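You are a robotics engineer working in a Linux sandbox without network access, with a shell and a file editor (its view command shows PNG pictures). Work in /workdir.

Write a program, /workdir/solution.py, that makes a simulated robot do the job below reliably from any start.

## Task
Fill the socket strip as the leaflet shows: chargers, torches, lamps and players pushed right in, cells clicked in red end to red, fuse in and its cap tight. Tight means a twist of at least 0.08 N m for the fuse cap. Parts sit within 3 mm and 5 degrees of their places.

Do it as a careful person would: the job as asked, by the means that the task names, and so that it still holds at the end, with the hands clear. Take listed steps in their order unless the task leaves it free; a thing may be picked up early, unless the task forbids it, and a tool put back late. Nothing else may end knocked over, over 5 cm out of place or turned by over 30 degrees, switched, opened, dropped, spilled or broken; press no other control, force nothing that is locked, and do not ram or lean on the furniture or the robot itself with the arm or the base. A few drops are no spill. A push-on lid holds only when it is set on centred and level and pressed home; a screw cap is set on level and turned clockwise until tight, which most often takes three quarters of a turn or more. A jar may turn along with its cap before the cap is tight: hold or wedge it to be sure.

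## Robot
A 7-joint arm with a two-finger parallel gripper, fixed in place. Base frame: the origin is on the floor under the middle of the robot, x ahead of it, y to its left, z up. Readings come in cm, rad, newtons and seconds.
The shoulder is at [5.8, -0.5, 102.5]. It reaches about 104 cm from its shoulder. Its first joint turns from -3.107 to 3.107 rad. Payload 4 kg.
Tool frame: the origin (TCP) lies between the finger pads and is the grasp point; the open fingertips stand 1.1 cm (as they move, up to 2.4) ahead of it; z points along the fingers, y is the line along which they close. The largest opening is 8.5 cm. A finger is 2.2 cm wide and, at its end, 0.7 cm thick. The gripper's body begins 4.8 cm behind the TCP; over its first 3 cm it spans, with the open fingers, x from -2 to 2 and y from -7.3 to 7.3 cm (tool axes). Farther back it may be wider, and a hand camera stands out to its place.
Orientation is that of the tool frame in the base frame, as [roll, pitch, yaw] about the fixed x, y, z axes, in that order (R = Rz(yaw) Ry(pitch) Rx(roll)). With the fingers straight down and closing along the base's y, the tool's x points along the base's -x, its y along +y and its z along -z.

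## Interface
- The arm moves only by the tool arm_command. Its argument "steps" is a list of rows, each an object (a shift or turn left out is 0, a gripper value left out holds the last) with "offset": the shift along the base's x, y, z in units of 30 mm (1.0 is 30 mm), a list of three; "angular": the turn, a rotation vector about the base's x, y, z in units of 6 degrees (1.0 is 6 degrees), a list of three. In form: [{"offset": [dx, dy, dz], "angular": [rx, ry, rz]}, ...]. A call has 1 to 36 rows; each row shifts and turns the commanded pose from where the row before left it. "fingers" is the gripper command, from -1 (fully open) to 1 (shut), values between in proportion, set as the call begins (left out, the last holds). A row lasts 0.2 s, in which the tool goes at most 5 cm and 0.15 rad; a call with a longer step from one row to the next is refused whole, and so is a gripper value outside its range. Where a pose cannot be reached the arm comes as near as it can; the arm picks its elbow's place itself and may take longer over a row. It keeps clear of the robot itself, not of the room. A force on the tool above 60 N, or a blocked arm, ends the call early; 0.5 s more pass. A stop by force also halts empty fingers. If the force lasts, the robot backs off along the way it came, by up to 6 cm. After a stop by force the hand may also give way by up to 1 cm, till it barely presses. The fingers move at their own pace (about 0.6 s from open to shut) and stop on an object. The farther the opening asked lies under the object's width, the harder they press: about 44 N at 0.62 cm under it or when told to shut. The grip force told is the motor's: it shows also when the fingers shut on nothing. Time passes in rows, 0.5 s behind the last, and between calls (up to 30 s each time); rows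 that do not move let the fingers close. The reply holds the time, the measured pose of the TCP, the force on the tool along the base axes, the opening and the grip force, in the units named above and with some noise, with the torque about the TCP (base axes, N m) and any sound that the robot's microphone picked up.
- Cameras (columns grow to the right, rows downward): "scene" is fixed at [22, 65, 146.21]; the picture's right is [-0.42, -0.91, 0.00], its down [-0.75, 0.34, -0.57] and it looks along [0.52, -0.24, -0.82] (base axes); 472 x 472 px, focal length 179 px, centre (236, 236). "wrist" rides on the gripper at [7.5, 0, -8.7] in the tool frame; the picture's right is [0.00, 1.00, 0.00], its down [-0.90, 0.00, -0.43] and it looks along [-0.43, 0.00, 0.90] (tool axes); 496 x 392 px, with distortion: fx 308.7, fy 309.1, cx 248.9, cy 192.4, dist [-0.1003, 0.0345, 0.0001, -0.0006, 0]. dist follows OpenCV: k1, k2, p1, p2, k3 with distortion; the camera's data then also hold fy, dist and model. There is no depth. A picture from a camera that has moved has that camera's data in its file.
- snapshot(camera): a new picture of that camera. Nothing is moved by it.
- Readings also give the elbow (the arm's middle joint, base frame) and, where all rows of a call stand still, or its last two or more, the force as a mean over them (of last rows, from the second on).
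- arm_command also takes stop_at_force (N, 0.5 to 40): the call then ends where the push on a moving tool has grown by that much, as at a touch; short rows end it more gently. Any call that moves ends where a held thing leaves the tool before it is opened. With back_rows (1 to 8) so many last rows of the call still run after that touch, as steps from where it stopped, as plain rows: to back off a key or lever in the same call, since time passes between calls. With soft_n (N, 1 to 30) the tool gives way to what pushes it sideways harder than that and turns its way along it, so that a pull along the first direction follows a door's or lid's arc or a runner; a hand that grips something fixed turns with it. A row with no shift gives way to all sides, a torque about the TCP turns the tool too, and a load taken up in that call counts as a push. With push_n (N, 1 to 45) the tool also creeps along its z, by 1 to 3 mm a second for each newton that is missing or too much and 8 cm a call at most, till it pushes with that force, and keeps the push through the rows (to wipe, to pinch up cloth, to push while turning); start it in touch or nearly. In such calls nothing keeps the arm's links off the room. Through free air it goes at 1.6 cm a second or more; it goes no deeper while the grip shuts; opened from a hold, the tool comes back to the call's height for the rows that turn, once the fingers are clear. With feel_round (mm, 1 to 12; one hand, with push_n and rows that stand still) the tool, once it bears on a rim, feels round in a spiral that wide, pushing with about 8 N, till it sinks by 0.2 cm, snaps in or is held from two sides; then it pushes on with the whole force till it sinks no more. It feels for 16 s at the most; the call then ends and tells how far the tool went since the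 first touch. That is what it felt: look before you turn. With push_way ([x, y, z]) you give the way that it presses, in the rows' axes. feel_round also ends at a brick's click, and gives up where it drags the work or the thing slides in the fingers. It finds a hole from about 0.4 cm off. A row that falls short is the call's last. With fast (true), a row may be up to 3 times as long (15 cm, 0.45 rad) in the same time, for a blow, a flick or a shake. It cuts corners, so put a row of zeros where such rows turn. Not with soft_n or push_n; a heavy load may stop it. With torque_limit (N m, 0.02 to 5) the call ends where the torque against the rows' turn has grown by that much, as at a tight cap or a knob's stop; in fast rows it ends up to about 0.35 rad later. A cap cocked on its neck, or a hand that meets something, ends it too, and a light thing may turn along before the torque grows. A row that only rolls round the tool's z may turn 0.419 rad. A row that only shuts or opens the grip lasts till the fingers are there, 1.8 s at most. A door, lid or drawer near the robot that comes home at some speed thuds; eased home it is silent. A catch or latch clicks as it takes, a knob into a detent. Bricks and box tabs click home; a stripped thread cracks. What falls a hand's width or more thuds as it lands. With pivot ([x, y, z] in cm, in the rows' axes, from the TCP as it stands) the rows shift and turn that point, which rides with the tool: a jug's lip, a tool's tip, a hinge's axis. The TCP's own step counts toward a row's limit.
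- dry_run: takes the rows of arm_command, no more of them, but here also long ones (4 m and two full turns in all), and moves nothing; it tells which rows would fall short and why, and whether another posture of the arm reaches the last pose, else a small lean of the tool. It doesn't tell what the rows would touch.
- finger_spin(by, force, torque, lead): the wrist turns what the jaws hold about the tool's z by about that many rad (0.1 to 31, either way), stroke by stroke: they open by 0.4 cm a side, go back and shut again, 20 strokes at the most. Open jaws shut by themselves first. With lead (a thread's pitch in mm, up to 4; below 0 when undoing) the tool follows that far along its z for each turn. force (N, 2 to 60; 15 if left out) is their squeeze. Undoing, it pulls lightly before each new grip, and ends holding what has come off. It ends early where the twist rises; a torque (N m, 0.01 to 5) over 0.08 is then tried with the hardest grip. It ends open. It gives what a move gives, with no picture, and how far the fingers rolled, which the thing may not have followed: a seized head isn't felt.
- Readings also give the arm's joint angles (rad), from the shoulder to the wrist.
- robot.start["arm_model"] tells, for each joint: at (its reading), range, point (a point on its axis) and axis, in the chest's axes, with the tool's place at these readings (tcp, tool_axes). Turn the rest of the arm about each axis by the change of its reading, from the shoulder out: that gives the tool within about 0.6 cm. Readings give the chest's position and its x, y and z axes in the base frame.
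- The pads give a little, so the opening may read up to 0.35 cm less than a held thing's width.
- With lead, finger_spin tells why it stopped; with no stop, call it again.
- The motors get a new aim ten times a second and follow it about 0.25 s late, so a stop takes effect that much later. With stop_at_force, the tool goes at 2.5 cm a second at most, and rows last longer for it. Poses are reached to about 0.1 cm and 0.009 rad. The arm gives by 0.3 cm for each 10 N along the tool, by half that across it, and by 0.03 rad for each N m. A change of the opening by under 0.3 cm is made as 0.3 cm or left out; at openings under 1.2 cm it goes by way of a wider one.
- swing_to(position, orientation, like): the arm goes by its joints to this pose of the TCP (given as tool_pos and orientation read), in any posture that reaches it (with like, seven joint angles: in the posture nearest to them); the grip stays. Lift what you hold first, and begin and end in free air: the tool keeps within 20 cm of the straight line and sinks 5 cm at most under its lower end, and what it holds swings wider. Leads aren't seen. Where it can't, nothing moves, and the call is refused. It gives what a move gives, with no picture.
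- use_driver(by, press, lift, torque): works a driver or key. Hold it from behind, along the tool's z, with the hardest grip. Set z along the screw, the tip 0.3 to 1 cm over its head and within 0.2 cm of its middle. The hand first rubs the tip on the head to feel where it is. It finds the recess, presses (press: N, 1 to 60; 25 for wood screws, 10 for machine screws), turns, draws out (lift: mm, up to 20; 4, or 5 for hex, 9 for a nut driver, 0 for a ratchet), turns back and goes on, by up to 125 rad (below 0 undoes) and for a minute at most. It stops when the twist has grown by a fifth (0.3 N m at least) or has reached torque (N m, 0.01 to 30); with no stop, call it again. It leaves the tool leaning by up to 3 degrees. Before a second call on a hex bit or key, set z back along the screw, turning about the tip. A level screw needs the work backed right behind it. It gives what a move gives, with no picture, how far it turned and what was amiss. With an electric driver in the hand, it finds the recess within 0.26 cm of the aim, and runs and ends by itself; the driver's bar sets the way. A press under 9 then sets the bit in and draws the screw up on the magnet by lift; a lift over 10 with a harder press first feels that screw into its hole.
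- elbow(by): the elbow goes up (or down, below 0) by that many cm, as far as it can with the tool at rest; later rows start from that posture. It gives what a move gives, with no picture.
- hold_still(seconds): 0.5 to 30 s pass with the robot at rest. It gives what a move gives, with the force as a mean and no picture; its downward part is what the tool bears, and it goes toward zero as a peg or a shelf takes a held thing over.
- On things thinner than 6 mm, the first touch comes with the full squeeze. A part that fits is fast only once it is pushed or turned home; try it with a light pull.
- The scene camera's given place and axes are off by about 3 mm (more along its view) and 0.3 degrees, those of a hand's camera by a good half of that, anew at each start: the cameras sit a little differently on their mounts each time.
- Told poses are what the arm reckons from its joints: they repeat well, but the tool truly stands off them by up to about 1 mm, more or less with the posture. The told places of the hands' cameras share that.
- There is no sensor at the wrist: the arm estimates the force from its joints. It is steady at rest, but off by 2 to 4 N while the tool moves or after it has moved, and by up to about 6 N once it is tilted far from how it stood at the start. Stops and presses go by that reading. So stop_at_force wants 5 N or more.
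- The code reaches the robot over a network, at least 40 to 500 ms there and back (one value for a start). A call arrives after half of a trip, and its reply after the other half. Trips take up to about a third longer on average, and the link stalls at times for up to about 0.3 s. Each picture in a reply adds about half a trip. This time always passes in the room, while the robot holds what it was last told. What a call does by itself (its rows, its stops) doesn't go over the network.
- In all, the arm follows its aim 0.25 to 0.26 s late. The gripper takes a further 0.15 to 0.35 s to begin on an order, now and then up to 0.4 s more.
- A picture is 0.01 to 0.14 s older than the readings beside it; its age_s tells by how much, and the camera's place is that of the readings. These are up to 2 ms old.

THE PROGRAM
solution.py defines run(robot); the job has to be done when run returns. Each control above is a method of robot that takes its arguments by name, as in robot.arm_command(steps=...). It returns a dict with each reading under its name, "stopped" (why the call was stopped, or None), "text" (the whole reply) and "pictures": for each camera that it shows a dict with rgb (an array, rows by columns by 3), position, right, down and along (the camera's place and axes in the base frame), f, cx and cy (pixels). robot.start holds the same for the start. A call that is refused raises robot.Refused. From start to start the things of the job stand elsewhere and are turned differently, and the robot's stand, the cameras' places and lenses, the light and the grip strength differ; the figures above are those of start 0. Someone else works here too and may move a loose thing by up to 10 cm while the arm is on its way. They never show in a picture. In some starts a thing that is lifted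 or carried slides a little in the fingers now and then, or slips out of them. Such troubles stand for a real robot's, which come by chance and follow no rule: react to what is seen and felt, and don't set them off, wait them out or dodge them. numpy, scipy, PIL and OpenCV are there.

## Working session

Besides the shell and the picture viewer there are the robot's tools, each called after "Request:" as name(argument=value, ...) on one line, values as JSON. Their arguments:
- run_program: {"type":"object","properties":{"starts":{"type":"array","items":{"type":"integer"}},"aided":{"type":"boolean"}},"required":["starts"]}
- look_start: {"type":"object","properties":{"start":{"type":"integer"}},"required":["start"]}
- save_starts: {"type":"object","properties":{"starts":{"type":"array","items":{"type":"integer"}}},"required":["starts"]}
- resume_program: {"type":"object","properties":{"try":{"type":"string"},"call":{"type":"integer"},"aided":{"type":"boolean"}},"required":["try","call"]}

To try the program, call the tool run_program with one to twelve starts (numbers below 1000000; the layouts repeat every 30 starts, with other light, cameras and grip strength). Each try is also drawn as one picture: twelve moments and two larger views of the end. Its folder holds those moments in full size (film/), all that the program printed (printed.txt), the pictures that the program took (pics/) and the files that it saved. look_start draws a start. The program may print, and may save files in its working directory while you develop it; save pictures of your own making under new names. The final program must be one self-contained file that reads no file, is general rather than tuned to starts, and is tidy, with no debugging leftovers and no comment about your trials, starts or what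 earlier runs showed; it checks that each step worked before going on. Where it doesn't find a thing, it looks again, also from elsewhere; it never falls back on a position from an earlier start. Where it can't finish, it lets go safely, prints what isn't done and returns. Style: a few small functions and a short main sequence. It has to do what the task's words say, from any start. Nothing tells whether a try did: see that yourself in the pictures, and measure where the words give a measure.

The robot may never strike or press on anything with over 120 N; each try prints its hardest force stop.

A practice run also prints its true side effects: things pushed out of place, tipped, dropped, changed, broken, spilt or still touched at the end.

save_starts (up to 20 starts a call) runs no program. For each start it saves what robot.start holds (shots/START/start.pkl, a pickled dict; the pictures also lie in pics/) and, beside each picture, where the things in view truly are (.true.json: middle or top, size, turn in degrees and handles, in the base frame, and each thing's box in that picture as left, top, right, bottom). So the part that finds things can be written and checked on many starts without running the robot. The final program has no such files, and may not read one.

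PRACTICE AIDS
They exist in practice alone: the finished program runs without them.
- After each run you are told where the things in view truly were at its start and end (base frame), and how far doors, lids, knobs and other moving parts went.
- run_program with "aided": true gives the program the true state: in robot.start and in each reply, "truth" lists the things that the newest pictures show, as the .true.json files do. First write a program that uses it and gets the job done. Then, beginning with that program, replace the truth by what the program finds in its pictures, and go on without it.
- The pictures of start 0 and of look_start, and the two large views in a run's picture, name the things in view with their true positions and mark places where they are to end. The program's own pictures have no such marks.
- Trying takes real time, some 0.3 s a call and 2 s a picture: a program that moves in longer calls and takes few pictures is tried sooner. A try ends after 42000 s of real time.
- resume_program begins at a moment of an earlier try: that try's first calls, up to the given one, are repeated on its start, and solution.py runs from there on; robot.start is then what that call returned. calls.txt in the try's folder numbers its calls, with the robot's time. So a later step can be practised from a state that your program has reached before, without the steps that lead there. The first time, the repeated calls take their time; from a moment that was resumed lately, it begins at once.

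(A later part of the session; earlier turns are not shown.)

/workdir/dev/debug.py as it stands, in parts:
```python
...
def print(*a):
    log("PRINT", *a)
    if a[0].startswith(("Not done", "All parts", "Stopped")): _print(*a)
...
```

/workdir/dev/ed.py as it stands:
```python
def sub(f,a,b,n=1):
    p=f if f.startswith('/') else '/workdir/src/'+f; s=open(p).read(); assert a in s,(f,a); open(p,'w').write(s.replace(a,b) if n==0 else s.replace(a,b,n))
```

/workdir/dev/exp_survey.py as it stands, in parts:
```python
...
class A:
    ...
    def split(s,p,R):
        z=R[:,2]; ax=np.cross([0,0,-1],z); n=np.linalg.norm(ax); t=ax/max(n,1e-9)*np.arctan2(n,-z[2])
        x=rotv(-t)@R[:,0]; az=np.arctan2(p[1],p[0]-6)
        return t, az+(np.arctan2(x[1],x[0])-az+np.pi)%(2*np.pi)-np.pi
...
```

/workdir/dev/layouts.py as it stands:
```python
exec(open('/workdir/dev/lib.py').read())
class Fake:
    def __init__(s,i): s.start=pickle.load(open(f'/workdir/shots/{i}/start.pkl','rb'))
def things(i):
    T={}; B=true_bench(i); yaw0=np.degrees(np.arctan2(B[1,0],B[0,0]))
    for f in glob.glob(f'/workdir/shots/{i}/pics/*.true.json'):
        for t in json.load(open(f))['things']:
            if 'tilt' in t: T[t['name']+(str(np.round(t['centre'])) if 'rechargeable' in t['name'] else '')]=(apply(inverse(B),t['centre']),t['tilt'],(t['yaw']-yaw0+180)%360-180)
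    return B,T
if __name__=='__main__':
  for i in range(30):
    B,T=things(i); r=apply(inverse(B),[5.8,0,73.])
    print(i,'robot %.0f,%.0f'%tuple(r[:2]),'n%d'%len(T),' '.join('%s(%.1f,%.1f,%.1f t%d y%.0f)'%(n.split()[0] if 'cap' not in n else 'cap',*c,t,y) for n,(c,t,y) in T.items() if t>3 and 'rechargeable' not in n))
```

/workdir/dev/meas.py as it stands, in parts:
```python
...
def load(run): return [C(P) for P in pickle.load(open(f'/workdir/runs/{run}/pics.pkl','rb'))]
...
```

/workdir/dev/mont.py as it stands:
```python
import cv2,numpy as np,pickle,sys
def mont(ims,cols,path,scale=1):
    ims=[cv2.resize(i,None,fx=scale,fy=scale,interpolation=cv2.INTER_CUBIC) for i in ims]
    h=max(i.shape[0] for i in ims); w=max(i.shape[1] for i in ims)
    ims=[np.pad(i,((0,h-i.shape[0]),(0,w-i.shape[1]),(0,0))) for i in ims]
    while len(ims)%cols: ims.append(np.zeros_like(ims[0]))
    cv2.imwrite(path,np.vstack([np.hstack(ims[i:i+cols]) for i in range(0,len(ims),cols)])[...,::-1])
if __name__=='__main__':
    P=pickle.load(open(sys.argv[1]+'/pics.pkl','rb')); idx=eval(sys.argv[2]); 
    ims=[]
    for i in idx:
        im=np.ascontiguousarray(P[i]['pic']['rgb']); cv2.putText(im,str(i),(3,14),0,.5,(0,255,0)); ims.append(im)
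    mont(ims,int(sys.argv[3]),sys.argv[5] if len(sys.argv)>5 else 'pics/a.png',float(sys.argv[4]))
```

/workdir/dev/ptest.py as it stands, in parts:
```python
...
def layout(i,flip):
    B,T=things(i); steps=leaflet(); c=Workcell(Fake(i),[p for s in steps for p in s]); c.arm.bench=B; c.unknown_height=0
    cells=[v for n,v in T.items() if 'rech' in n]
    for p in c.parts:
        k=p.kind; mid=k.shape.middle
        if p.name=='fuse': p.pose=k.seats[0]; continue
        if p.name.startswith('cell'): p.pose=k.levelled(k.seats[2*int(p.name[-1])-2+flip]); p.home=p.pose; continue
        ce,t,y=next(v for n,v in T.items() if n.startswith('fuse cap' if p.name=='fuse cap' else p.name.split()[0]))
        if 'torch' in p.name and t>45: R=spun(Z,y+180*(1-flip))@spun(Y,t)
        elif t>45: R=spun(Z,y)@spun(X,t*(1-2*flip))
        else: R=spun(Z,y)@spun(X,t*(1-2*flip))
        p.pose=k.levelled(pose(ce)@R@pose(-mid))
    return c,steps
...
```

```bash
cd /workdir && cat src/f_work.py
```

```text
# ---------------------------------------------------------------- the work

GLIMPSED, FOUND, STILL_THERE = 0.4, 0.5, 0.3
SEATED, TIGHT, PATIENCE = 0.45, 0.3, 8


class Part:
    """A part of the job. Its goals are pairs of a pose and the part that has to be in first, if any."""

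    def __init__(self, name, kind, goals):
        self.name, self.kind, self.goals = name, KINDS[kind], goals
        self.pose, self.home, self.done, self.setbacks = None, None, False, 0

    @property
    def middle(self):
        return apply(self.pose, self.kind.shape.middle)

    def toppled(self):
        return self.pose is None or angle(self.pose[:3, 2], Z) > 12


class Workcell:
    """The arm, its camera and the parts on the bench."""

    def __init__(self, robot, parts):
        self.robot, self.arm, self.parts, self.rng = robot, Arm(robot), parts, np.random.default_rng(0)
        self.camera_shift = pose((self.arm.told() @ CAMERA)[:3, 3] - robot.start["pictures"]["wrist"]["position"])
        self.mount, self.white, self.unknown_height = np.eye(4), None, 9
        self.held = self.in_hand = self.held_width = None

    # ---- moving and looking

    def ground(self, *without):
        heights = FURNITURE.copy()
        for part in self.parts:
            if part.pose is not None and part is not self.held and part not in without:
                pile(heights, part.kind.shape, part.pose)
        return heights

    def obstacles(self, *without):
        return np.maximum(np.maximum(self.ground(*without), KEEP_OUT), self.unknown_height)

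    def carried_points(self):
        if not self.held:
            return HAND
        return np.vstack([*hand_points(self.held_width), np.float32(apply(self.in_hand, self.held.kind.shape.surface(0.7)))])

    def steer(self, goal):
        """Leads the hand through free air; tells whether its joints let it get there."""
        there = self.arm.travel(route(self.arm, goal, self.carried_points(), self.obstacles()))
        if self.arm.reply["stopped"] and not self.arm.out_of_reach:
            raise Setback(f"the arm was stopped on its way ({self.arm.reply['stopped']})")
        return there

    def travel(self, goal):
        """Takes the hand to the goal; if need be the arm changes its posture high over the bench."""
        if not self.steer(goal):
            first, second = (pose([np.clip(p[0, 3], -12, 12), -5, 30], p[:3, :3]) for p in (self.arm.aim, goal))
            self.steer(first)
            if not (self.arm.swing(second) and self.steer(goal)):
                raise Setback("the arm cannot get there")

    def look(self):
        view = View(self.robot.snapshot(camera="wrist")["pictures"]["wrist"])
        view.told = self.camera_shift @ view.told
        view.pose, view.tool = (inverse(self.arm.bench) @ view.told @ end for end in (self.mount, inverse(CAMERA)))
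        for shape in (fingers(round(self.arm.width, 1)), PALM):
            view.cover(shape, view.tool, 9 if self.white is None else 4)
        view.balance(strip_white(view) if self.white is None else self.white)
        return view

    def look_at(self, points, distance, wanted, other=None, without=()):
        self.travel(vantage(self.arm, points, distance, wanted, self.obstacles(), self.ground(*without), other))
        return self.look()

    # ---- finding things

    def find_bench(self):
        """Looks down from high up where the scene camera suggests, and then to both sides, till the strip is found."""
        guess, _ = likely_bench(View(self.robot.start["pictures"]["scene"]), self.rng)
        for aside in (0, -30, 30, -60, 60, -90, 90):
            self.arm.bench = spun(Z, np.degrees(np.arctan2(-guess[0, 3], guess[1, 3])) + aside) @ pose([0, 60, TABLE_HEIGHT])
            with suppress(Setback):
                for height in (46, 38):
                    self.arm.swing(pose([0, -3, height]) @ spun(X, 180) @ inverse(CAMERA))
                    view = self.look()
                    view.pose = view.told
                    self.arm.bench, likeness = likely_bench(view, self.rng)
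                    if likeness < 0.3:
                        raise Setback("the strip is not in view")
                return self.calibrate([self.look()])
        raise Setback("the socket strip was not found")

    def calibrate(self, views):
        """Looks at the strip from several sides, to learn where it is and how the camera sits on the hand."""
        for x, yaw, pitch in ((-14, 90, 25), (-10, 170, -10), (8, 90, -10), (4, 10, -10)):
            views.append(self.look_at(np.array([[x, STRIP_Y, STRIP_TOP]]), 24, spun(Z, yaw) @ spun(Y, -pitch) @ DOWN))
        bench, mount, fit = calibrated(views, self.arm.bench, np.eye(4))
        if fit < 0.4:
            raise Setback("the strip does not look as it should")
        self.arm.bench, self.mount, self.white = bench, mount, np.median([strip_white(view) for view in views], axis=0)

    def survey(self):
        """Looks along the whole bench and finds all parts that are not in yet."""
        self.unknown_height = 9
        views = [self.look_at(np.array([[x, -8, 0]]), 37, spun(Z, 90) @ spun(Y, -pitch) @ DOWN)
                 for x, pitch in zip(np.linspace(-30, 33, 8), (30, 10) * 4)]
        wanted = [part for part in self.parts if not part.done]
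        for part in sorted(wanted, key=lambda part: (part.pose is None, -part.kind.shape.radius)):
            self.find(part, views)
        self.unknown_height = 0

    def find(self, part, views):
        ground, middle = self.ground(part), part.kind.shape.middle
        likely = [seat for seat in part.kind.seats if ground[map_cells(apply(seat, middle))] < apply(seat, middle)[2]]
        score, at = locate(part.kind, likely + [part.pose] * (part.pose is not None), views, ground, self.rng)
        part.pose = part.kind.levelled(at) if score > FOUND else None
        part.home = part.pose if part.home is None else part.home
        return score

    def in_view(self, part, view):
        """Whether the picture shows the part where it is thought to be."""
        return agreement(part.kind.shape, part.pose[None], [view], 0.2, self.ground(part))[0] > STILL_THERE

    def examine(self, part):
        """Takes two close looks at the part; if it is not where it was, searches the bench for it."""
        for attempt in range(4):
            if part.pose is None or attempt == 1:
                self.survey()
            if part.pose is not None:
                points, before, views = apply(part.pose, part.kind.shape.skin[0][::8]), part.middle, []
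                upright = spun(Z, np.clip(heading(self.arm.aim), 30, 150)) @ DOWN
                for roll in (20, -20):
                    views.append(self.look_at(points, 19, upright @ spun(X, roll), views[0] if views else None, [part]))
                self.find(part, views)
                if part.pose is not None and np.linalg.norm(part.middle - before) < 2:
                    return
        raise Setback("it was not found")

    # ---- handling things

    def pick(self, part, tool, width):
        self.travel(hover(tool, way_out(tool), HAND, self.obstacles()))
        if not self.in_view(part, self.look()):
            raise Setback("it has been moved")
        self.arm.grip(width + 2 * GAP)
        if not (self.arm.lower(tool, 1.0) or self.arm.lower(tool, 1.0) or self.short_of(tool) < 0.25):
            raise Setback("the fingers met something on their way down")
        self.arm.grip(0)
        if not -0.5 < self.arm.width - width < 0.3:
            raise Setback(f"the fingers closed to {self.arm.width} cm, not {width} cm")
        off = (inverse(tool) @ self.arm.tool)[:3, 3] * [1, 0, 1]
        self.held, self.in_hand, self.held_width = part, pose(-off) @ inverse(tool) @ part.pose, width
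        self.lift()
        self.see_hold()

    def lift(self):
        self.check_hold()
        self.arm.move(hover(self.arm.aim, Z, self.carried_points(), self.obstacles()), 0.8)
        self.check_hold()

    def check_hold(self):
        if self.arm.width < max(self.held_width - 0.9, 0.2) or "left the tool" in str(self.arm.reply["stopped"]):
            raise Setback("it slipped out of the fingers")

    def let_go(self):
        """Opens the fingers a little, draws them off, and opens them wide."""
        if self.held:
            self.held.pose = self.arm.tool @ self.in_hand
        self.arm.grip(min(self.arm.width + 2 * GAP + 0.2, OPEN))
        self.held = None
        self.arm.move(hover(self.arm.aim, way_out(self.arm.aim), HAND, self.obstacles()), 1.0)
        self.arm.grip(OPEN)

    def see_hold(self):
        """Looks whether the part has slid down between the fingers; only a clear picture is believed."""
        view, slides = self.look(), np.arange(-0.2, 2.1, 0.1)
        poses = pose(-np.outer(slides, way_out(view.tool))) @ view.tool @ self.in_hand
        scores = agreement(self.held.kind.shape, poses, [view], 0.1)
        if scores.max() > 1.25 * scores[slides < 0.25].max():
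            self.in_hand = inverse(view.tool) @ poses[scores.argmax()]

    def carry(self, place, final):
        """Brings the held part over the place; gives the tool's pose with the part there."""
        planner = Planner(self.arm, self.held.kind, self.obstacles(), holding=True)
        for _ in range(3):
            before = self.in_hand
            tools, costs = planner.holds(place, inverse(before)[None], [self.held_width], final)
            if costs.min() == np.inf:
                raise Setback("it cannot be put there as it is held")
            tool = tools[(costs + swing_angle(tools, self.arm.aim) / 120).argmin(), 0]
            self.travel(hover(tool, Z, self.carried_points(), planner.heights))
            self.check_hold()
            self.see_hold()
            if self.in_hand is before:
                return tool
        raise Setback("it keeps sliding in the fingers")

    def short_of(self, tool):
        return self.arm.tool[2, 3] - tool[2, 3]

    def put(self, place, final):
        """Lowers the held part into its place; at its goal it is clicked in or screwed on."""
        part, tool = self.held, self.carry(place, final)
        self.arm.heard = ""
        self.arm.lower(tool, 2.8)
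        self.check_hold()
        if final and part.kind is KINDS["cap"]:
            self.screw_on(tool)
        elif final and part.kind.push:
            if self.short_of(tool) > part.kind.entry and "snap" not in self.arm.heard:
                self.arm.seek(tool)
            self.arm.press(part.kind.push)
            if "snap" not in self.arm.heard:
                raise Setback("it did not click in")
        elif self.short_of(tool) > SEATED and (final or part.kind.is_seat(place)):
            self.arm.seek(tool)
            self.arm.press(12)
            if self.short_of(tool) > SEATED:
                raise Setback("it did not go down into its place")
        self.check_hold()
        self.let_go()
        if final:
            part.pose = place
            part.done = self.in_view(part, self.look())

    def screw_on(self, tool):
        """Sets the cap on its thread and turns it clockwise, stroke by stroke, till two strokes running end at the torque."""
        self.arm.feel_round()
        if self.short_of(tool) > SEATED:
            raise Setback("it did not go onto its thread")
        start, turned, stops = pose(self.arm.tool[:3, 3] - 0.1 * Z, tool[:3, :3]), 0.0, 0
        axis = pose(apply(start @ self.in_hand, np.zeros(3)))

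        def stroke(first, last, sunk):
            steps = np.linspace(first, last, int(abs(last - first) / 5) + 2)
            return pose(np.outer(sunk + steps, -Z * PITCH / 360)) @ axis @ spun(Z, -steps) @ inverse(axis) @ start

        self.arm.move(start, 0.2)
        while turned < 6 * 360:
            self.arm.follow(stroke(0, 15 * STROKE, turned)[1:], torque_limit=TIGHT)
            stops, gone = (stops + 1) * ("torque" in str(self.arm.reply["stopped"])), swing_angle(self.arm.tool, start)
            if stops and not turned:
                self.arm.follow(stroke(gone, 0, 0))
                raise Setback("it jammed on its thread")
            turned += gone
            if stops > 1 and gone < 25:
                return
            self.arm.grip(self.held_width + 2 * GAP)
            self.arm.follow(stroke(gone, 0, turned))
            self.arm.grip(0)
            self.check_hold()
        raise Setback("it does not get tight")

    # ---- the steps

    def goals(self, part):
        """The goals that are ready for the part, those first that lie on the side of the strip where it lay on the tray."""
        done = {other.name: other.pose for other in self.parts if other.done}
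        free = [at for at, host in part.goals if host in (None, *done) and not any(at is taken for taken in done.values())]
        side = 0 if part.home is None else part.home[1, 3] - SHELF_Y
        return sorted(free, key=lambda at: side * (STRIP_Y - at[1, 3]))

    def advance(self, part):
        """Takes the part to its goal or, if no one grasp serves for that, to a place on the way."""
        self.examine(part)
        goals, planner = self.goals(part), Planner(self.arm, part.kind, self.obstacles(part))
        tool, width, place = planner.first_move(part.pose, goals[0], lambda count: 2 * part.setbacks * self.rng.random(count))
        self.pick(part, tool, width)
        final = np.allclose(place, goals[0])
        for place in (goals[:1] * 2 + goals[::-1] + goals[:1] if final else [place] * 2):
            try:
                return self.put(place, final)
            except Setback as setback:
                print(f"{part.name}: {setback}")
                self.lift()
        part.setbacks += 1
        planner = Planner(self.arm, part.kind, self.obstacles(), holding=True)
        self.put(planner.way_station(self.arm.tool @ self.in_hand, self.in_hand, self.held_width), False)

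    def fit(self, step):
        """Works through the parts of a step, those that stand upright first, and starts a part over after a setback."""
        for _ in range(PATIENCE * len(step)):
            left = [part for part in step if not part.done and part.setbacks < PATIENCE and self.goals(part)]
            if not left:
                return
            part = min(left, key=lambda part: part.setbacks + part.toppled())
            try:
                self.advance(part)
            except Setback as setback:
                print(f"{part.name}: {setback}")
                self.let_go()
                part.pose, part.setbacks = None, part.setbacks + 1
                self.survey()


def leaflet():
    """The parts, step by step."""
    sockets = {colour: pose([x, STRIP_Y, STRIP_TOP]) for colour, x in zip(CHARGER_ORDER, SOCKET_X)}
    ports = {colour: [(sockets[host] @ pose([x, 0, CHARGER_TOP]), f"{host} charger")]
             for host in PORTS for colour, x in zip(PORTS[host], PORT_X)}
    bays = [(sockets[host] @ pose([0, y, BAY_FLOOR + 0.72]) @ ON_X, f"{host} charger") for host in ("teal", "purple") for y in BAY_Y]
    gadgets = (("blue player", "red torch", "green lamp"), ("pink player", "orange lamp", "yellow torch"))
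    return [[Part("fuse", "fuse", [(pose([HOLDER_X, STRIP_Y, 3.15]), None)])],
            [Part("fuse cap", "cap", [(pose([HOLDER_X, STRIP_Y, 4.3]), "fuse")])],
            [Part(f"{colour} charger", colour, [(sockets[colour], None)]) for colour in CHARGER_ORDER],
            [Part(f"cell {number}", "cell", bays) for number in (1, 2, 3, 4)],
            *([Part(name, name.split()[0], ports[name.split()[0]]) for name in names] for names in gadgets)]


def run(robot):
    steps = leaflet()
    cell = Workcell(robot, [part for step in steps for part in step])
    try:
        cell.find_bench()
        cell.survey()
        for step in steps:
            cell.fit(step)
        cell.travel(pose([0, -5, 30]) @ spun(Z, 90) @ DOWN)
    except Setback as setback:
        print(f"Stopped: {setback}")
    missing = [part.name for part in cell.parts if not part.done]
    print(f"Not done: {', '.join(missing)}." if missing else "All parts are in.")
```

```bash
cd /workdir && cat dev/debug.py dev/build.py dev/lib.py dev/sec.py dev/ed.py
```

```text
# ================= development logging (not part of the final program)
import pickle, time, traceback
np.set_printoptions(precision=2, suppress=True, linewidth=200)
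LOG = open("log.txt", "w"); META = []; TRUTH = {}; STATE = {}
_print = print
def log(*a):
    c = STATE.get("cell"); t = c.arm.reply.get("time_s", 0) if c else 0
    _print("%4.0f" % t, *a, file=LOG); LOG.flush()
def print(*a):
    log("PRINT", *a)
    if a[0].startswith(("Not done", "All parts", "Stopped")): _print(*a)
def tw(e): return np.concatenate([e[:3, 3], np.degrees(turn_vector(e[:3, :3]))])
def describe(at):
    return "%s lean %.0f slant %.0f yaw %.0f" % (at[:3, 3], angle(at[:3, 2], -Z), 90 - angle(at[:3, 1], Z), np.degrees(np.arctan2(at[1, 0], at[0, 0])))
def true_err(c, part, at):
    if at is None: return ""
    mid = apply(at, part.kind.shape.middle); key = "rechargeable" if part.name.startswith("cell") else "fuse cap" if part.name == "fuse cap" else part.name.split()[0]
    T = [t for t in TRUTH.get("last") or [] if (t["name"] == "fuse" if part.name == "fuse" else t["name"].startswith(key))]
    s = "at %s tilt %.0f" % (mid, angle(at[:3, 2], Z))
    if not T: return s
    t = min(T, key=lambda t: np.linalg.norm(apply(inverse(c.arm.bench), t["centre"]) - mid))
    return s + " err %s true tilt %d" % (mid - apply(inverse(c.arm.bench), t["centre"]), t["tilt"])
class Spy:
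    def __init__(s, robot): s.robot, s.start, s.Refused, s.n = robot, robot.start, robot.Refused, 0
    def __getattr__(s, name):
        def call(**kw):
            r = getattr(s.robot, name)(**kw); s.n += 1
            if r.get("truth") is not None:
                TRUTH["last"] = r["truth"] + [t for t in TRUTH.get("last") or [] if t["name"] not in [u["name"] for u in r["truth"]]]
            known = ('stopped','text','time_s','tool_pos','orientation','ft_force','ft_torque','width','finger_force','joint angles','elbow','pictures','truth','chest position','chest axes',"joints allow a turn about the tool's z of",'mean force','stops so far')
            more = {k: v for k, v in r.items() if k not in known and 'stopped' not in k}
            if name != "snapshot" and (r["stopped"] or more or "push_n" in kw or "torque_limit" in kw):
                log("      #%d" % s.n, name, "z %.2f" % (r["tool_pos"][2] - STATE["cell"].arm.bench[2, 3]), "F", r["ft_force"], "Tz", r["ft_torque"][2], "w", r["width"], (r["stopped"] or "")[:70], str(more or "").replace("the tool went since the first touch", "went")[:330])
            return r
        return call
def wrap(cls, name, after=None, before=None):
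    if not hasattr(cls, name): return
    old = getattr(cls, name)
    def new(self, *a, **k):
        memo = before(self, *a, **k) if before else None; t = time.process_time()
        r = old(self, *a, **k); STATE["cpu"] = time.process_time() - t
        if after: after(self, r, memo, *a, **k)
        return r
    setattr(cls, name, new)
def saw(c, v, memo, *a):
    META.append(dict(v2=1, call=c.robot.n, pose=v.pose, tool=v.tool, told=v.told, width=c.arm.width, white=c.white, bench=c.arm.bench, mount=c.mount, truth=TRUTH.get("last"),
                     parts=[(p.name, p.pose, p.done) for p in c.parts], shift=c.camera_shift, held=c.held and c.held.name, in_hand=c.in_hand)); v.number = len(META) - 1
    pickle.dump(META, open("meta.pkl", "wb"))
wrap(Workcell, "__init__", lambda c, r, m, *a: STATE.update(cell=c))
wrap(Workcell, "look", saw)
wrap(Workcell, "calibrate", lambda c, r, m, *a: log("bench", tw(c.arm.bench), "mount", tw(c.mount), "white", c.white))
wrap(Workcell, "find", lambda c, r, m, part, views: log("  find", part.name, "%.2f" % r, true_err(c, part, part.pose), "views", [v.number for v in views][-2:]))
wrap(Workcell, "advance", None, lambda c, part: log("== FIT", part.name, "#%d" % c.robot.n))
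wrap(Workcell, "survey", None, lambda c: log("== SURVEY #%d" % c.robot.n))
wrap(Arm, "swing", lambda a, r, m, goal: log("  swing", r, describe(goal), m, "->", a.reply["joint angles"]), lambda a, goal: a.reply["joint angles"])
_follow = Arm.follow
def follow(a, poses, **o):
    r = _follow(a, poses, **o)
    if r and "stop_at_force" in o: log("      lag", (a.tool - a.aim)[:3, 3], "%.1f" % swing_angle(a.tool, a.aim), np.array(a.reply["joint angles"]))
    return r
Arm.follow = follow
def describe_err(c): return true_err(c, c.held, c.arm.tool @ c.in_hand)
wrap(Workcell, "see_hold", lambda c, r, m: log("  hold %.2f" % r, "moved", np.concatenate([apply(c.in_hand, c.held.kind.shape.middle) - apply(m, c.held.kind.shape.middle), tw(c.in_hand @ inverse(m))[3:]]), "w", c.arm.width, true_err(c, c.held, META[-1]["tool"] @ c.in_hand), "view", len(META) - 1), lambda c: c.in_hand)
wrap(Planner, "first_move", lambda p, r, m, at, goal, *a: log("  plan", describe(r[0]), "w", r[1], "-> goal" if np.allclose(r[2], goal) else "-> %s" % tw(r[2]), "%.1fs" % STATE["cpu"]))
wrap(Workcell, "carry", lambda c, r, m, *a: log("  put", describe(r)))
_run = run
def run(robot):
    try: _run(Spy(robot))
    except Exception: log(traceback.format_exc()); raise
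    log("END cpu %.0f" % time.process_time())
def restored(robot, run_dir, view):
    m = pickle.load(open("/workdir/runs/%s/meta.pkl" % run_dir, "rb"))[view]; steps = leaflet()
    start = dict(robot.start); s0 = pickle.load(open("/workdir/shots/%d/start.pkl" % (int(run_dir.split("start")[1]) % 30), "rb"))
    spy = Spy(robot); spy.start = {**s0, **start, "pictures": s0["pictures"]}
    c = Workcell(spy, [p for s in steps for p in s]); c.arm.bench, c.mount, c.white, c.unknown_height = m["bench"], m["mount"], m["white"], 0
    c.camera_shift = m.get("shift", pose(-(s0["pictures"]["wrist"]["position"] - (pose(s0["tool_pos"], Rotation.from_euler("xyz", s0["orientation"]).as_matrix()) @ CAMERA)[:3, 3])))
    for p, (n, at, done) in zip(c.parts, m["parts"]):
        p.pose, p.done = at, done
        if n == m["held"] and not done and not c.held: c.held, c.in_hand, c.held_width = p, m["in_hand"], round(m["width"], 1)
    return c, steps
def say(c, tag=""):
    r = c.arm.reply; _print(tag, c.arm.tool[:3, 3], "F", r["ft_force"], "T", r["ft_torque"], "w", r["width"], r.get("heard", ""), (r["stopped"] or "")[:60])

def part_named(c, name): return next(p for p in c.parts if p.name == name)
def force(c):
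    c.arm.reply = c.robot.hold_still(seconds=0.6); return c.arm.bench[:3, :3].T @ c.arm.reply["ft_force"]
import glob,sys
s=''.join(open(f).read() for f in sorted(glob.glob('/workdir/src/*.py')))
for extra in sys.argv[1:]: s+=open(f'/workdir/dev/{extra}.py').read()
open('/workdir/solution.py','w').write(s); compile(s,'solution.py','exec'); print(len(s.splitlines()),'lines')
import sys,glob,pickle,time,json
sys.path.insert(0,'/workdir/dev')
for f in sorted(glob.glob('/workdir/src/*.py')): exec(compile(open(f).read(),f,'exec'))
from mont import mont
np.set_printoptions(precision=2,suppress=True,linewidth=170)
def true_bench(i):
    T=json.load(open(f'/workdir/shots/{i%30}/pics/000_scene.true.json'))
    return T
def bench_of(things):
    ref={'pink':-3.6,'blue':-8.6,'orange':-18.6,'green':-28.6}
    for t in things:
        c=t['name'].split()[0]
        if c in ref and t['tilt']==0: return pose(t['centre'][:2]+[73])@spun(Z,t['yaw'])@pose([-ref[c],8.5,0])
def true_bench(i): return bench_of(json.load(open(f'/workdir/shots/{i%30}/pics/000_scene.true.json'))['things'])
def start_offset(i):
    s=pickle.load(open(f'/workdir/shots/{i}/start.pkl','rb'))
    tool=pose(s['tool_pos'],Rotation.from_euler('xyz',s['orientation']).as_matrix())
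    return s['pictures']['wrist']['position']-(tool@CAMERA)[:3,3]
def load7(i):
    P=pickle.load(open(f'/workdir/runs/007_start{i}/pics.pkl','rb')); off=start_offset(i); V=[]
    for p in P:
        v=View(p['pic']); v.pose=v.told=pose(-off)@v.told; v.cover(fingers(8.5),v.told@inverse(CAMERA),6); V.append(v)
    return P,V
def tw(e): return np.concatenate([e[:3,3],np.degrees(turn_vector(e[:3,:3]))])
def draw(view,items,scale=2,centre=None,half=60):
    im=np.uint8(view.rgb.clip(0,255)); x0=y0=0
    if centre is not None:
        c=view.project(np.array(centre,float)); x0,y0=int(c[0])-half,int(c[1])-half
        im=cv2.warpAffine(im,np.float32([[1,0,-x0],[0,1,-y0]]),(2*half,2*half))
    im=cv2.resize(im,None,fx=scale,fy=scale,interpolation=cv2.INTER_CUBIC)
    for shape,at in items:
        if at is None: continue
        pts=shape.outline(apply(inverse(at),view.pose[:3,3]))[0]
        for p in (view.project(apply(at,pts))-[x0,y0]+.5)*scale-.5:
            if abs(p).max()<5000: cv2.circle(im,(int(p[0]*8),int(p[1]*8)),6,(0,255,0),-1,cv2.LINE_AA,3)
    return im
def truth_of(P):
    T={}
    for p in P[:5]:
        B=pose(p['o']+[0,0,73],p['B'])
        for t in p['truth']:
            n=t['name']; k='cell' if 'rechargeable' in n else 'cap' if 'cap' in n else n.split()[0]
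            c=apply(inverse(B),t['centre']); L=T.setdefault(k,[])
            L[:]=[x for x in L if k=='cell' and np.linalg.norm(x[0]-c)>1]+[(c,t['tilt'],(t['yaw']-np.degrees(np.arctan2(B[1,0],B[0,0]))+180)%360-180)]
    return T
def cal7(i):
    P,V=load7(i); b,m,white=pickle.load(open('/workdir/dev/cal7.pkl','rb'))[i]
    for v in V:
        v.cover(Shape(WRIST.solids[0]),v.told@inverse(CAMERA),6); v.balance(white); v.pose=inverse(b)@v.told@m
    return P,V
import os
def meta(run): return pickle.load(open(f'/workdir/runs/{run}/meta.pkl','rb'))
def view_of(run,n,M=None):
    M=M or meta(run); m=M[n]; fs=sorted(glob.glob(f'/workdir/runs/{run}/pics/*_wrist.png'),key=lambda f:int(os.path.basename(f).split('_')[0]))
    f=fs[n+1]; pic=json.load(open(f[:-3]+'json')); pic['rgb']=cv2.imread(f)[...,::-1]; v=View(pic); v.pose,v.tool,v.told=m['pose'],m['tool'],m['told']
    for s in (fingers(round(m['width'],1)),PALM): v.cover(s,v.tool,4)
    v.balance(m['white']); return v
def parts_of(m):
    P=[p for s in leaflet() for p in s]
    for p,(n,at,done) in zip(P,m['parts']):
        p.pose,p.done=at,done
        if at is not None and 'v2' not in m and n.split()[-1] in ('torch','lamp','player'): p.pose=at@pose(-.3*Z)
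    return {p.name:p for p in P}
def ground_of(P,*without):
    h=FURNITURE.copy()
    for p in P.values():
        if p.pose is not None and p.name not in without: pile(h,p.kind.shape,p.pose)
    return h
def truth_at(m,key):
    t=[t for t in m['truth'] if key in t['name']][0]; return apply(inverse(m['bench']),t['centre']),t['tilt'],(t['yaw']-np.degrees(np.arctan2(m['bench'][1,0],m['bench'][0,0]))+180)%360-180
import sys,re
# sec.py RUN name [maxlines] [skip regex]: the log sections of one part
L=open(f'/workdir/runs/{sys.argv[1]}/log.txt').read().splitlines(); on=False; out=[]
skip=sys.argv[4] if len(sys.argv)>4 else 'lag'
for l in L:
    if '== FIT' in l: on=sys.argv[2] in l
    if on and not re.search(skip,l) and not ('  find' in l and sys.argv[2] not in l):
        l=re.sub(r"stopped in row (\d+): the force on the tool changed.*?ask\S*","TOUCH",l); l=re.sub(r"stopped in row \d+: it sank and bears again.*?sides;","SANK",l)
        out.append(re.sub(r' +',' ',l.replace('arm_command','').replace('true tilt','tt'))[:170])
a,_,b=(sys.argv[3] if len(sys.argv)>3 else '60').rpartition(':')
print('\n'.join(out[int(a or 0):int(b)]))
def sub(f,a,b,n=1):
    p=f if f.startswith('/') else '/workdir/src/'+f; s=open(p).read(); assert a in s,(f,a); open(p,'w').write(s.replace(a,b) if n==0 else s.replace(a,b,n))
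```

```bash
cd /workdir && time python dev/ptest.py . "range(0,2)"; cat dev/mont.py
```

```text
import cv2,numpy as np,pickle,sys
def mont(ims,cols,path,scale=1):
    ims=[cv2.resize(i,None,fx=scale,fy=scale,interpolation=cv2.INTER_CUBIC) for i in ims]
    h=max(i.shape[0] for i in ims); w=max(i.shape[1] for i in ims)
    ims=[np.pad(i,((0,h-i.shape[0]),(0,w-i.shape[1]),(0,0))) for i in ims]
    while len(ims)%cols: ims.append(np.zeros_like(ims[0]))
    cv2.imwrite(path,np.vstack([np.hstack(ims[i:i+cols]) for i in range(0,len(ims),cols)])[...,::-1])
if __name__=='__main__':
    P=pickle.load(open(sys.argv[1]+'/pics.pkl','rb')); idx=eval(sys.argv[2]); 
    ims=[]
    for i in idx:
        im=np.ascontiguousarray(P[i]['pic']['rgb']); cv2.putText(im,str(i),(3,14),0,.5,(0,255,0)); ims.append(im)
    mont(ims,int(sys.argv[3]),sys.argv[5] if len(sys.argv)>5 else 'pics/a.png',float(sys.argv[4]))
real	0m1.564s
user	0m1.686s
sys	0m0.090s
```

```bash
cd /workdir && python - <<'E'
import sys
sys.argv=['x','.','range(1)']
exec(open('dev/ptest.py').read())
print('end',__name__)
E
python dev/ptest.py . "range(1)"; echo rc $?; tail -c 300 dev/ptest.py | od -c | tail -5
```

```text
end __main__
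rc 0
0000360   a   r   g   v   [   1   ]   )       f   o   r       i       i
0000400   n       i   d   s       f   o   r       f       i   n       (
0000420   0   ,   1   )   ]   )   :       p   r   i   n   t   (   r   ,
0000440   f   l   u   s   h   =   T   r   u   e   )  \n
0000454
```

```bash
cd /workdir && python - <<'E'
exec(open('/workdir/dev/layouts.py').read().split("if __name__")[0])
for i in (0,1,5):
    B,T=things(i); print(len(T),[n[:28] for n in T])
E
```

```text
16 ['fuse', 'black usb charger', 'red usb torch', 'green usb lamp', 'teal cell charger', 'rechargeable cell[47. 38. 75', 'rechargeable cell[44. 34. 75', 'white usb charger', 'blue usb player', 'yellow usb torch', 'purple cell charger', 'rechargeable cell[53. 32. 75', 'rechargeable cell[50. 29. 75', 'grey usb charger', 'pink usb player', 'orange usb lamp']
16 ['fuse', 'black usb charger', 'red usb torch', 'green usb lamp', 'teal cell charger', 'rechargeable cell[54. 24. 75', 'rechargeable cell[51. 20. 75', 'white usb charger', 'blue usb player', 'yellow usb torch', 'purple cell charger', 'rechargeable cell[60. 17. 75', 'rechargeable cell[57. 14. 75', 'grey usb charger', 'pink usb player', 'orange usb lamp']
16 ['fuse', 'black usb charger', 'red usb torch', 'green usb lamp', 'teal cell charger', 'rechargeable cell[50. 20. 75', 'rechargeable cell[47. 17. 75', 'white usb charger', 'blue usb player', 'yellow usb torch', 'purple cell charger', 'rechargeable cell[56. 14. 75', 'rechargeable cell[53. 11. 75', 'grey usb charger', 'pink usb player', 'orange usb lamp']
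```

```bash
cd /workdir && python - <<'E'
import json
for f in ('000_scene','000_wrist'):
    T=json.load(open(f'/workdir/shots/0/pics/{f}.true.json'))['things']
    for t in T:
        if 'cap' in t['name'] or 'tilt' not in t: print(f,t)
for i in range(30):
    T=json.load(open(f'/workdir/shots/{i}/pics/000_scene.true.json'))['things']
    print(i,[ (t['name'],t.get('tilt')) for t in T if 'cap' in t['name']],end=' ')
E
```

```text
0 [] 1 [] 2 [('fuse cap', 0)] 3 [('fuse cap', 0)] 4 [('fuse cap', 23)] 5 [] 6 [] 7 [] 8 [('fuse cap', 90)] 9 [] 10 [] 11 [] 12 [] 13 [] 14 [] 15 [] 16 [('fuse cap', 23)] 17 [] 18 [] 19 [] 20 [] 21 [] 22 [('fuse cap', 0)] 23 [] 24 [('fuse cap', 0)] 25 [] 26 [('fuse cap', 0)] 27 [('fuse cap', 24)] 28 [] 29 [] 
```

```bash
cd /workdir && python - <<'E'
exec(open('/workdir/dev/layouts.py').read().split("if __name__")[0])
for i in (2,3,4,8,16,22,24,26,27):
    B,T=things(i); print(i,T['fuse cap'])
E
python - <<'E'
exec(open('/workdir/dev/ed.py').read())
sub('/workdir/dev/ptest.py',"    cells=[v for n,v in T.items() if 'rech' in n]","    T.setdefault('fuse cap',(np.array([28.0,-8.5,1.85]),0,0))")
E
time python dev/ptest.py . "range(0,2)"
```

```text
2 (array([32.85,  8.97,  1.1 ]), 0, np.float64(45.0))
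3 (array([ 28.89, -11.54,   1.9 ]), 0, np.float64(-121.0))
4 (array([31.8, -3.5,  1.5]), 23, np.float64(-96.0))
8 (array([ 28.53, -14.3 ,   1.3 ]), 90, np.float64(1.0))
16 (array([ 32.49, -10.9 ,   1.5 ]), 23, np.float64(11.0))
22 (array([ 29.17, -11.68,   1.9 ]), 0, np.float64(-147.0))
24 (array([ 35.32, -14.58,   1.1 ]), 0, np.float64(84.0))
26 (array([32.07,  0.69,  1.1 ]), 0, np.float64(116.0))
27 (array([ 32.56, -10.13,   1.5 ]), 24, np.float64(51.0))
0a teal: l28/s0 w6.8>G | yellow: l5/s5 w6.9>tab(37,-13) l40/s0 w2.0>seat l10/s0 w2.1>G
0b teal: l8/s0 w6.8>G | yellow: l5/s5 w6.9>tab(31,5) l40/s0 w2.0>seat l10/s0 w2.1>G
1a yellow: l45/s0 w2.1>G
1b yellow: l5/s5 w6.9>tab(37,-8) l40/s0 w2.0>seat l10/s0 w2.1>G
real	0m12.465s
user	0m20.170s
sys	0m0.307s
```

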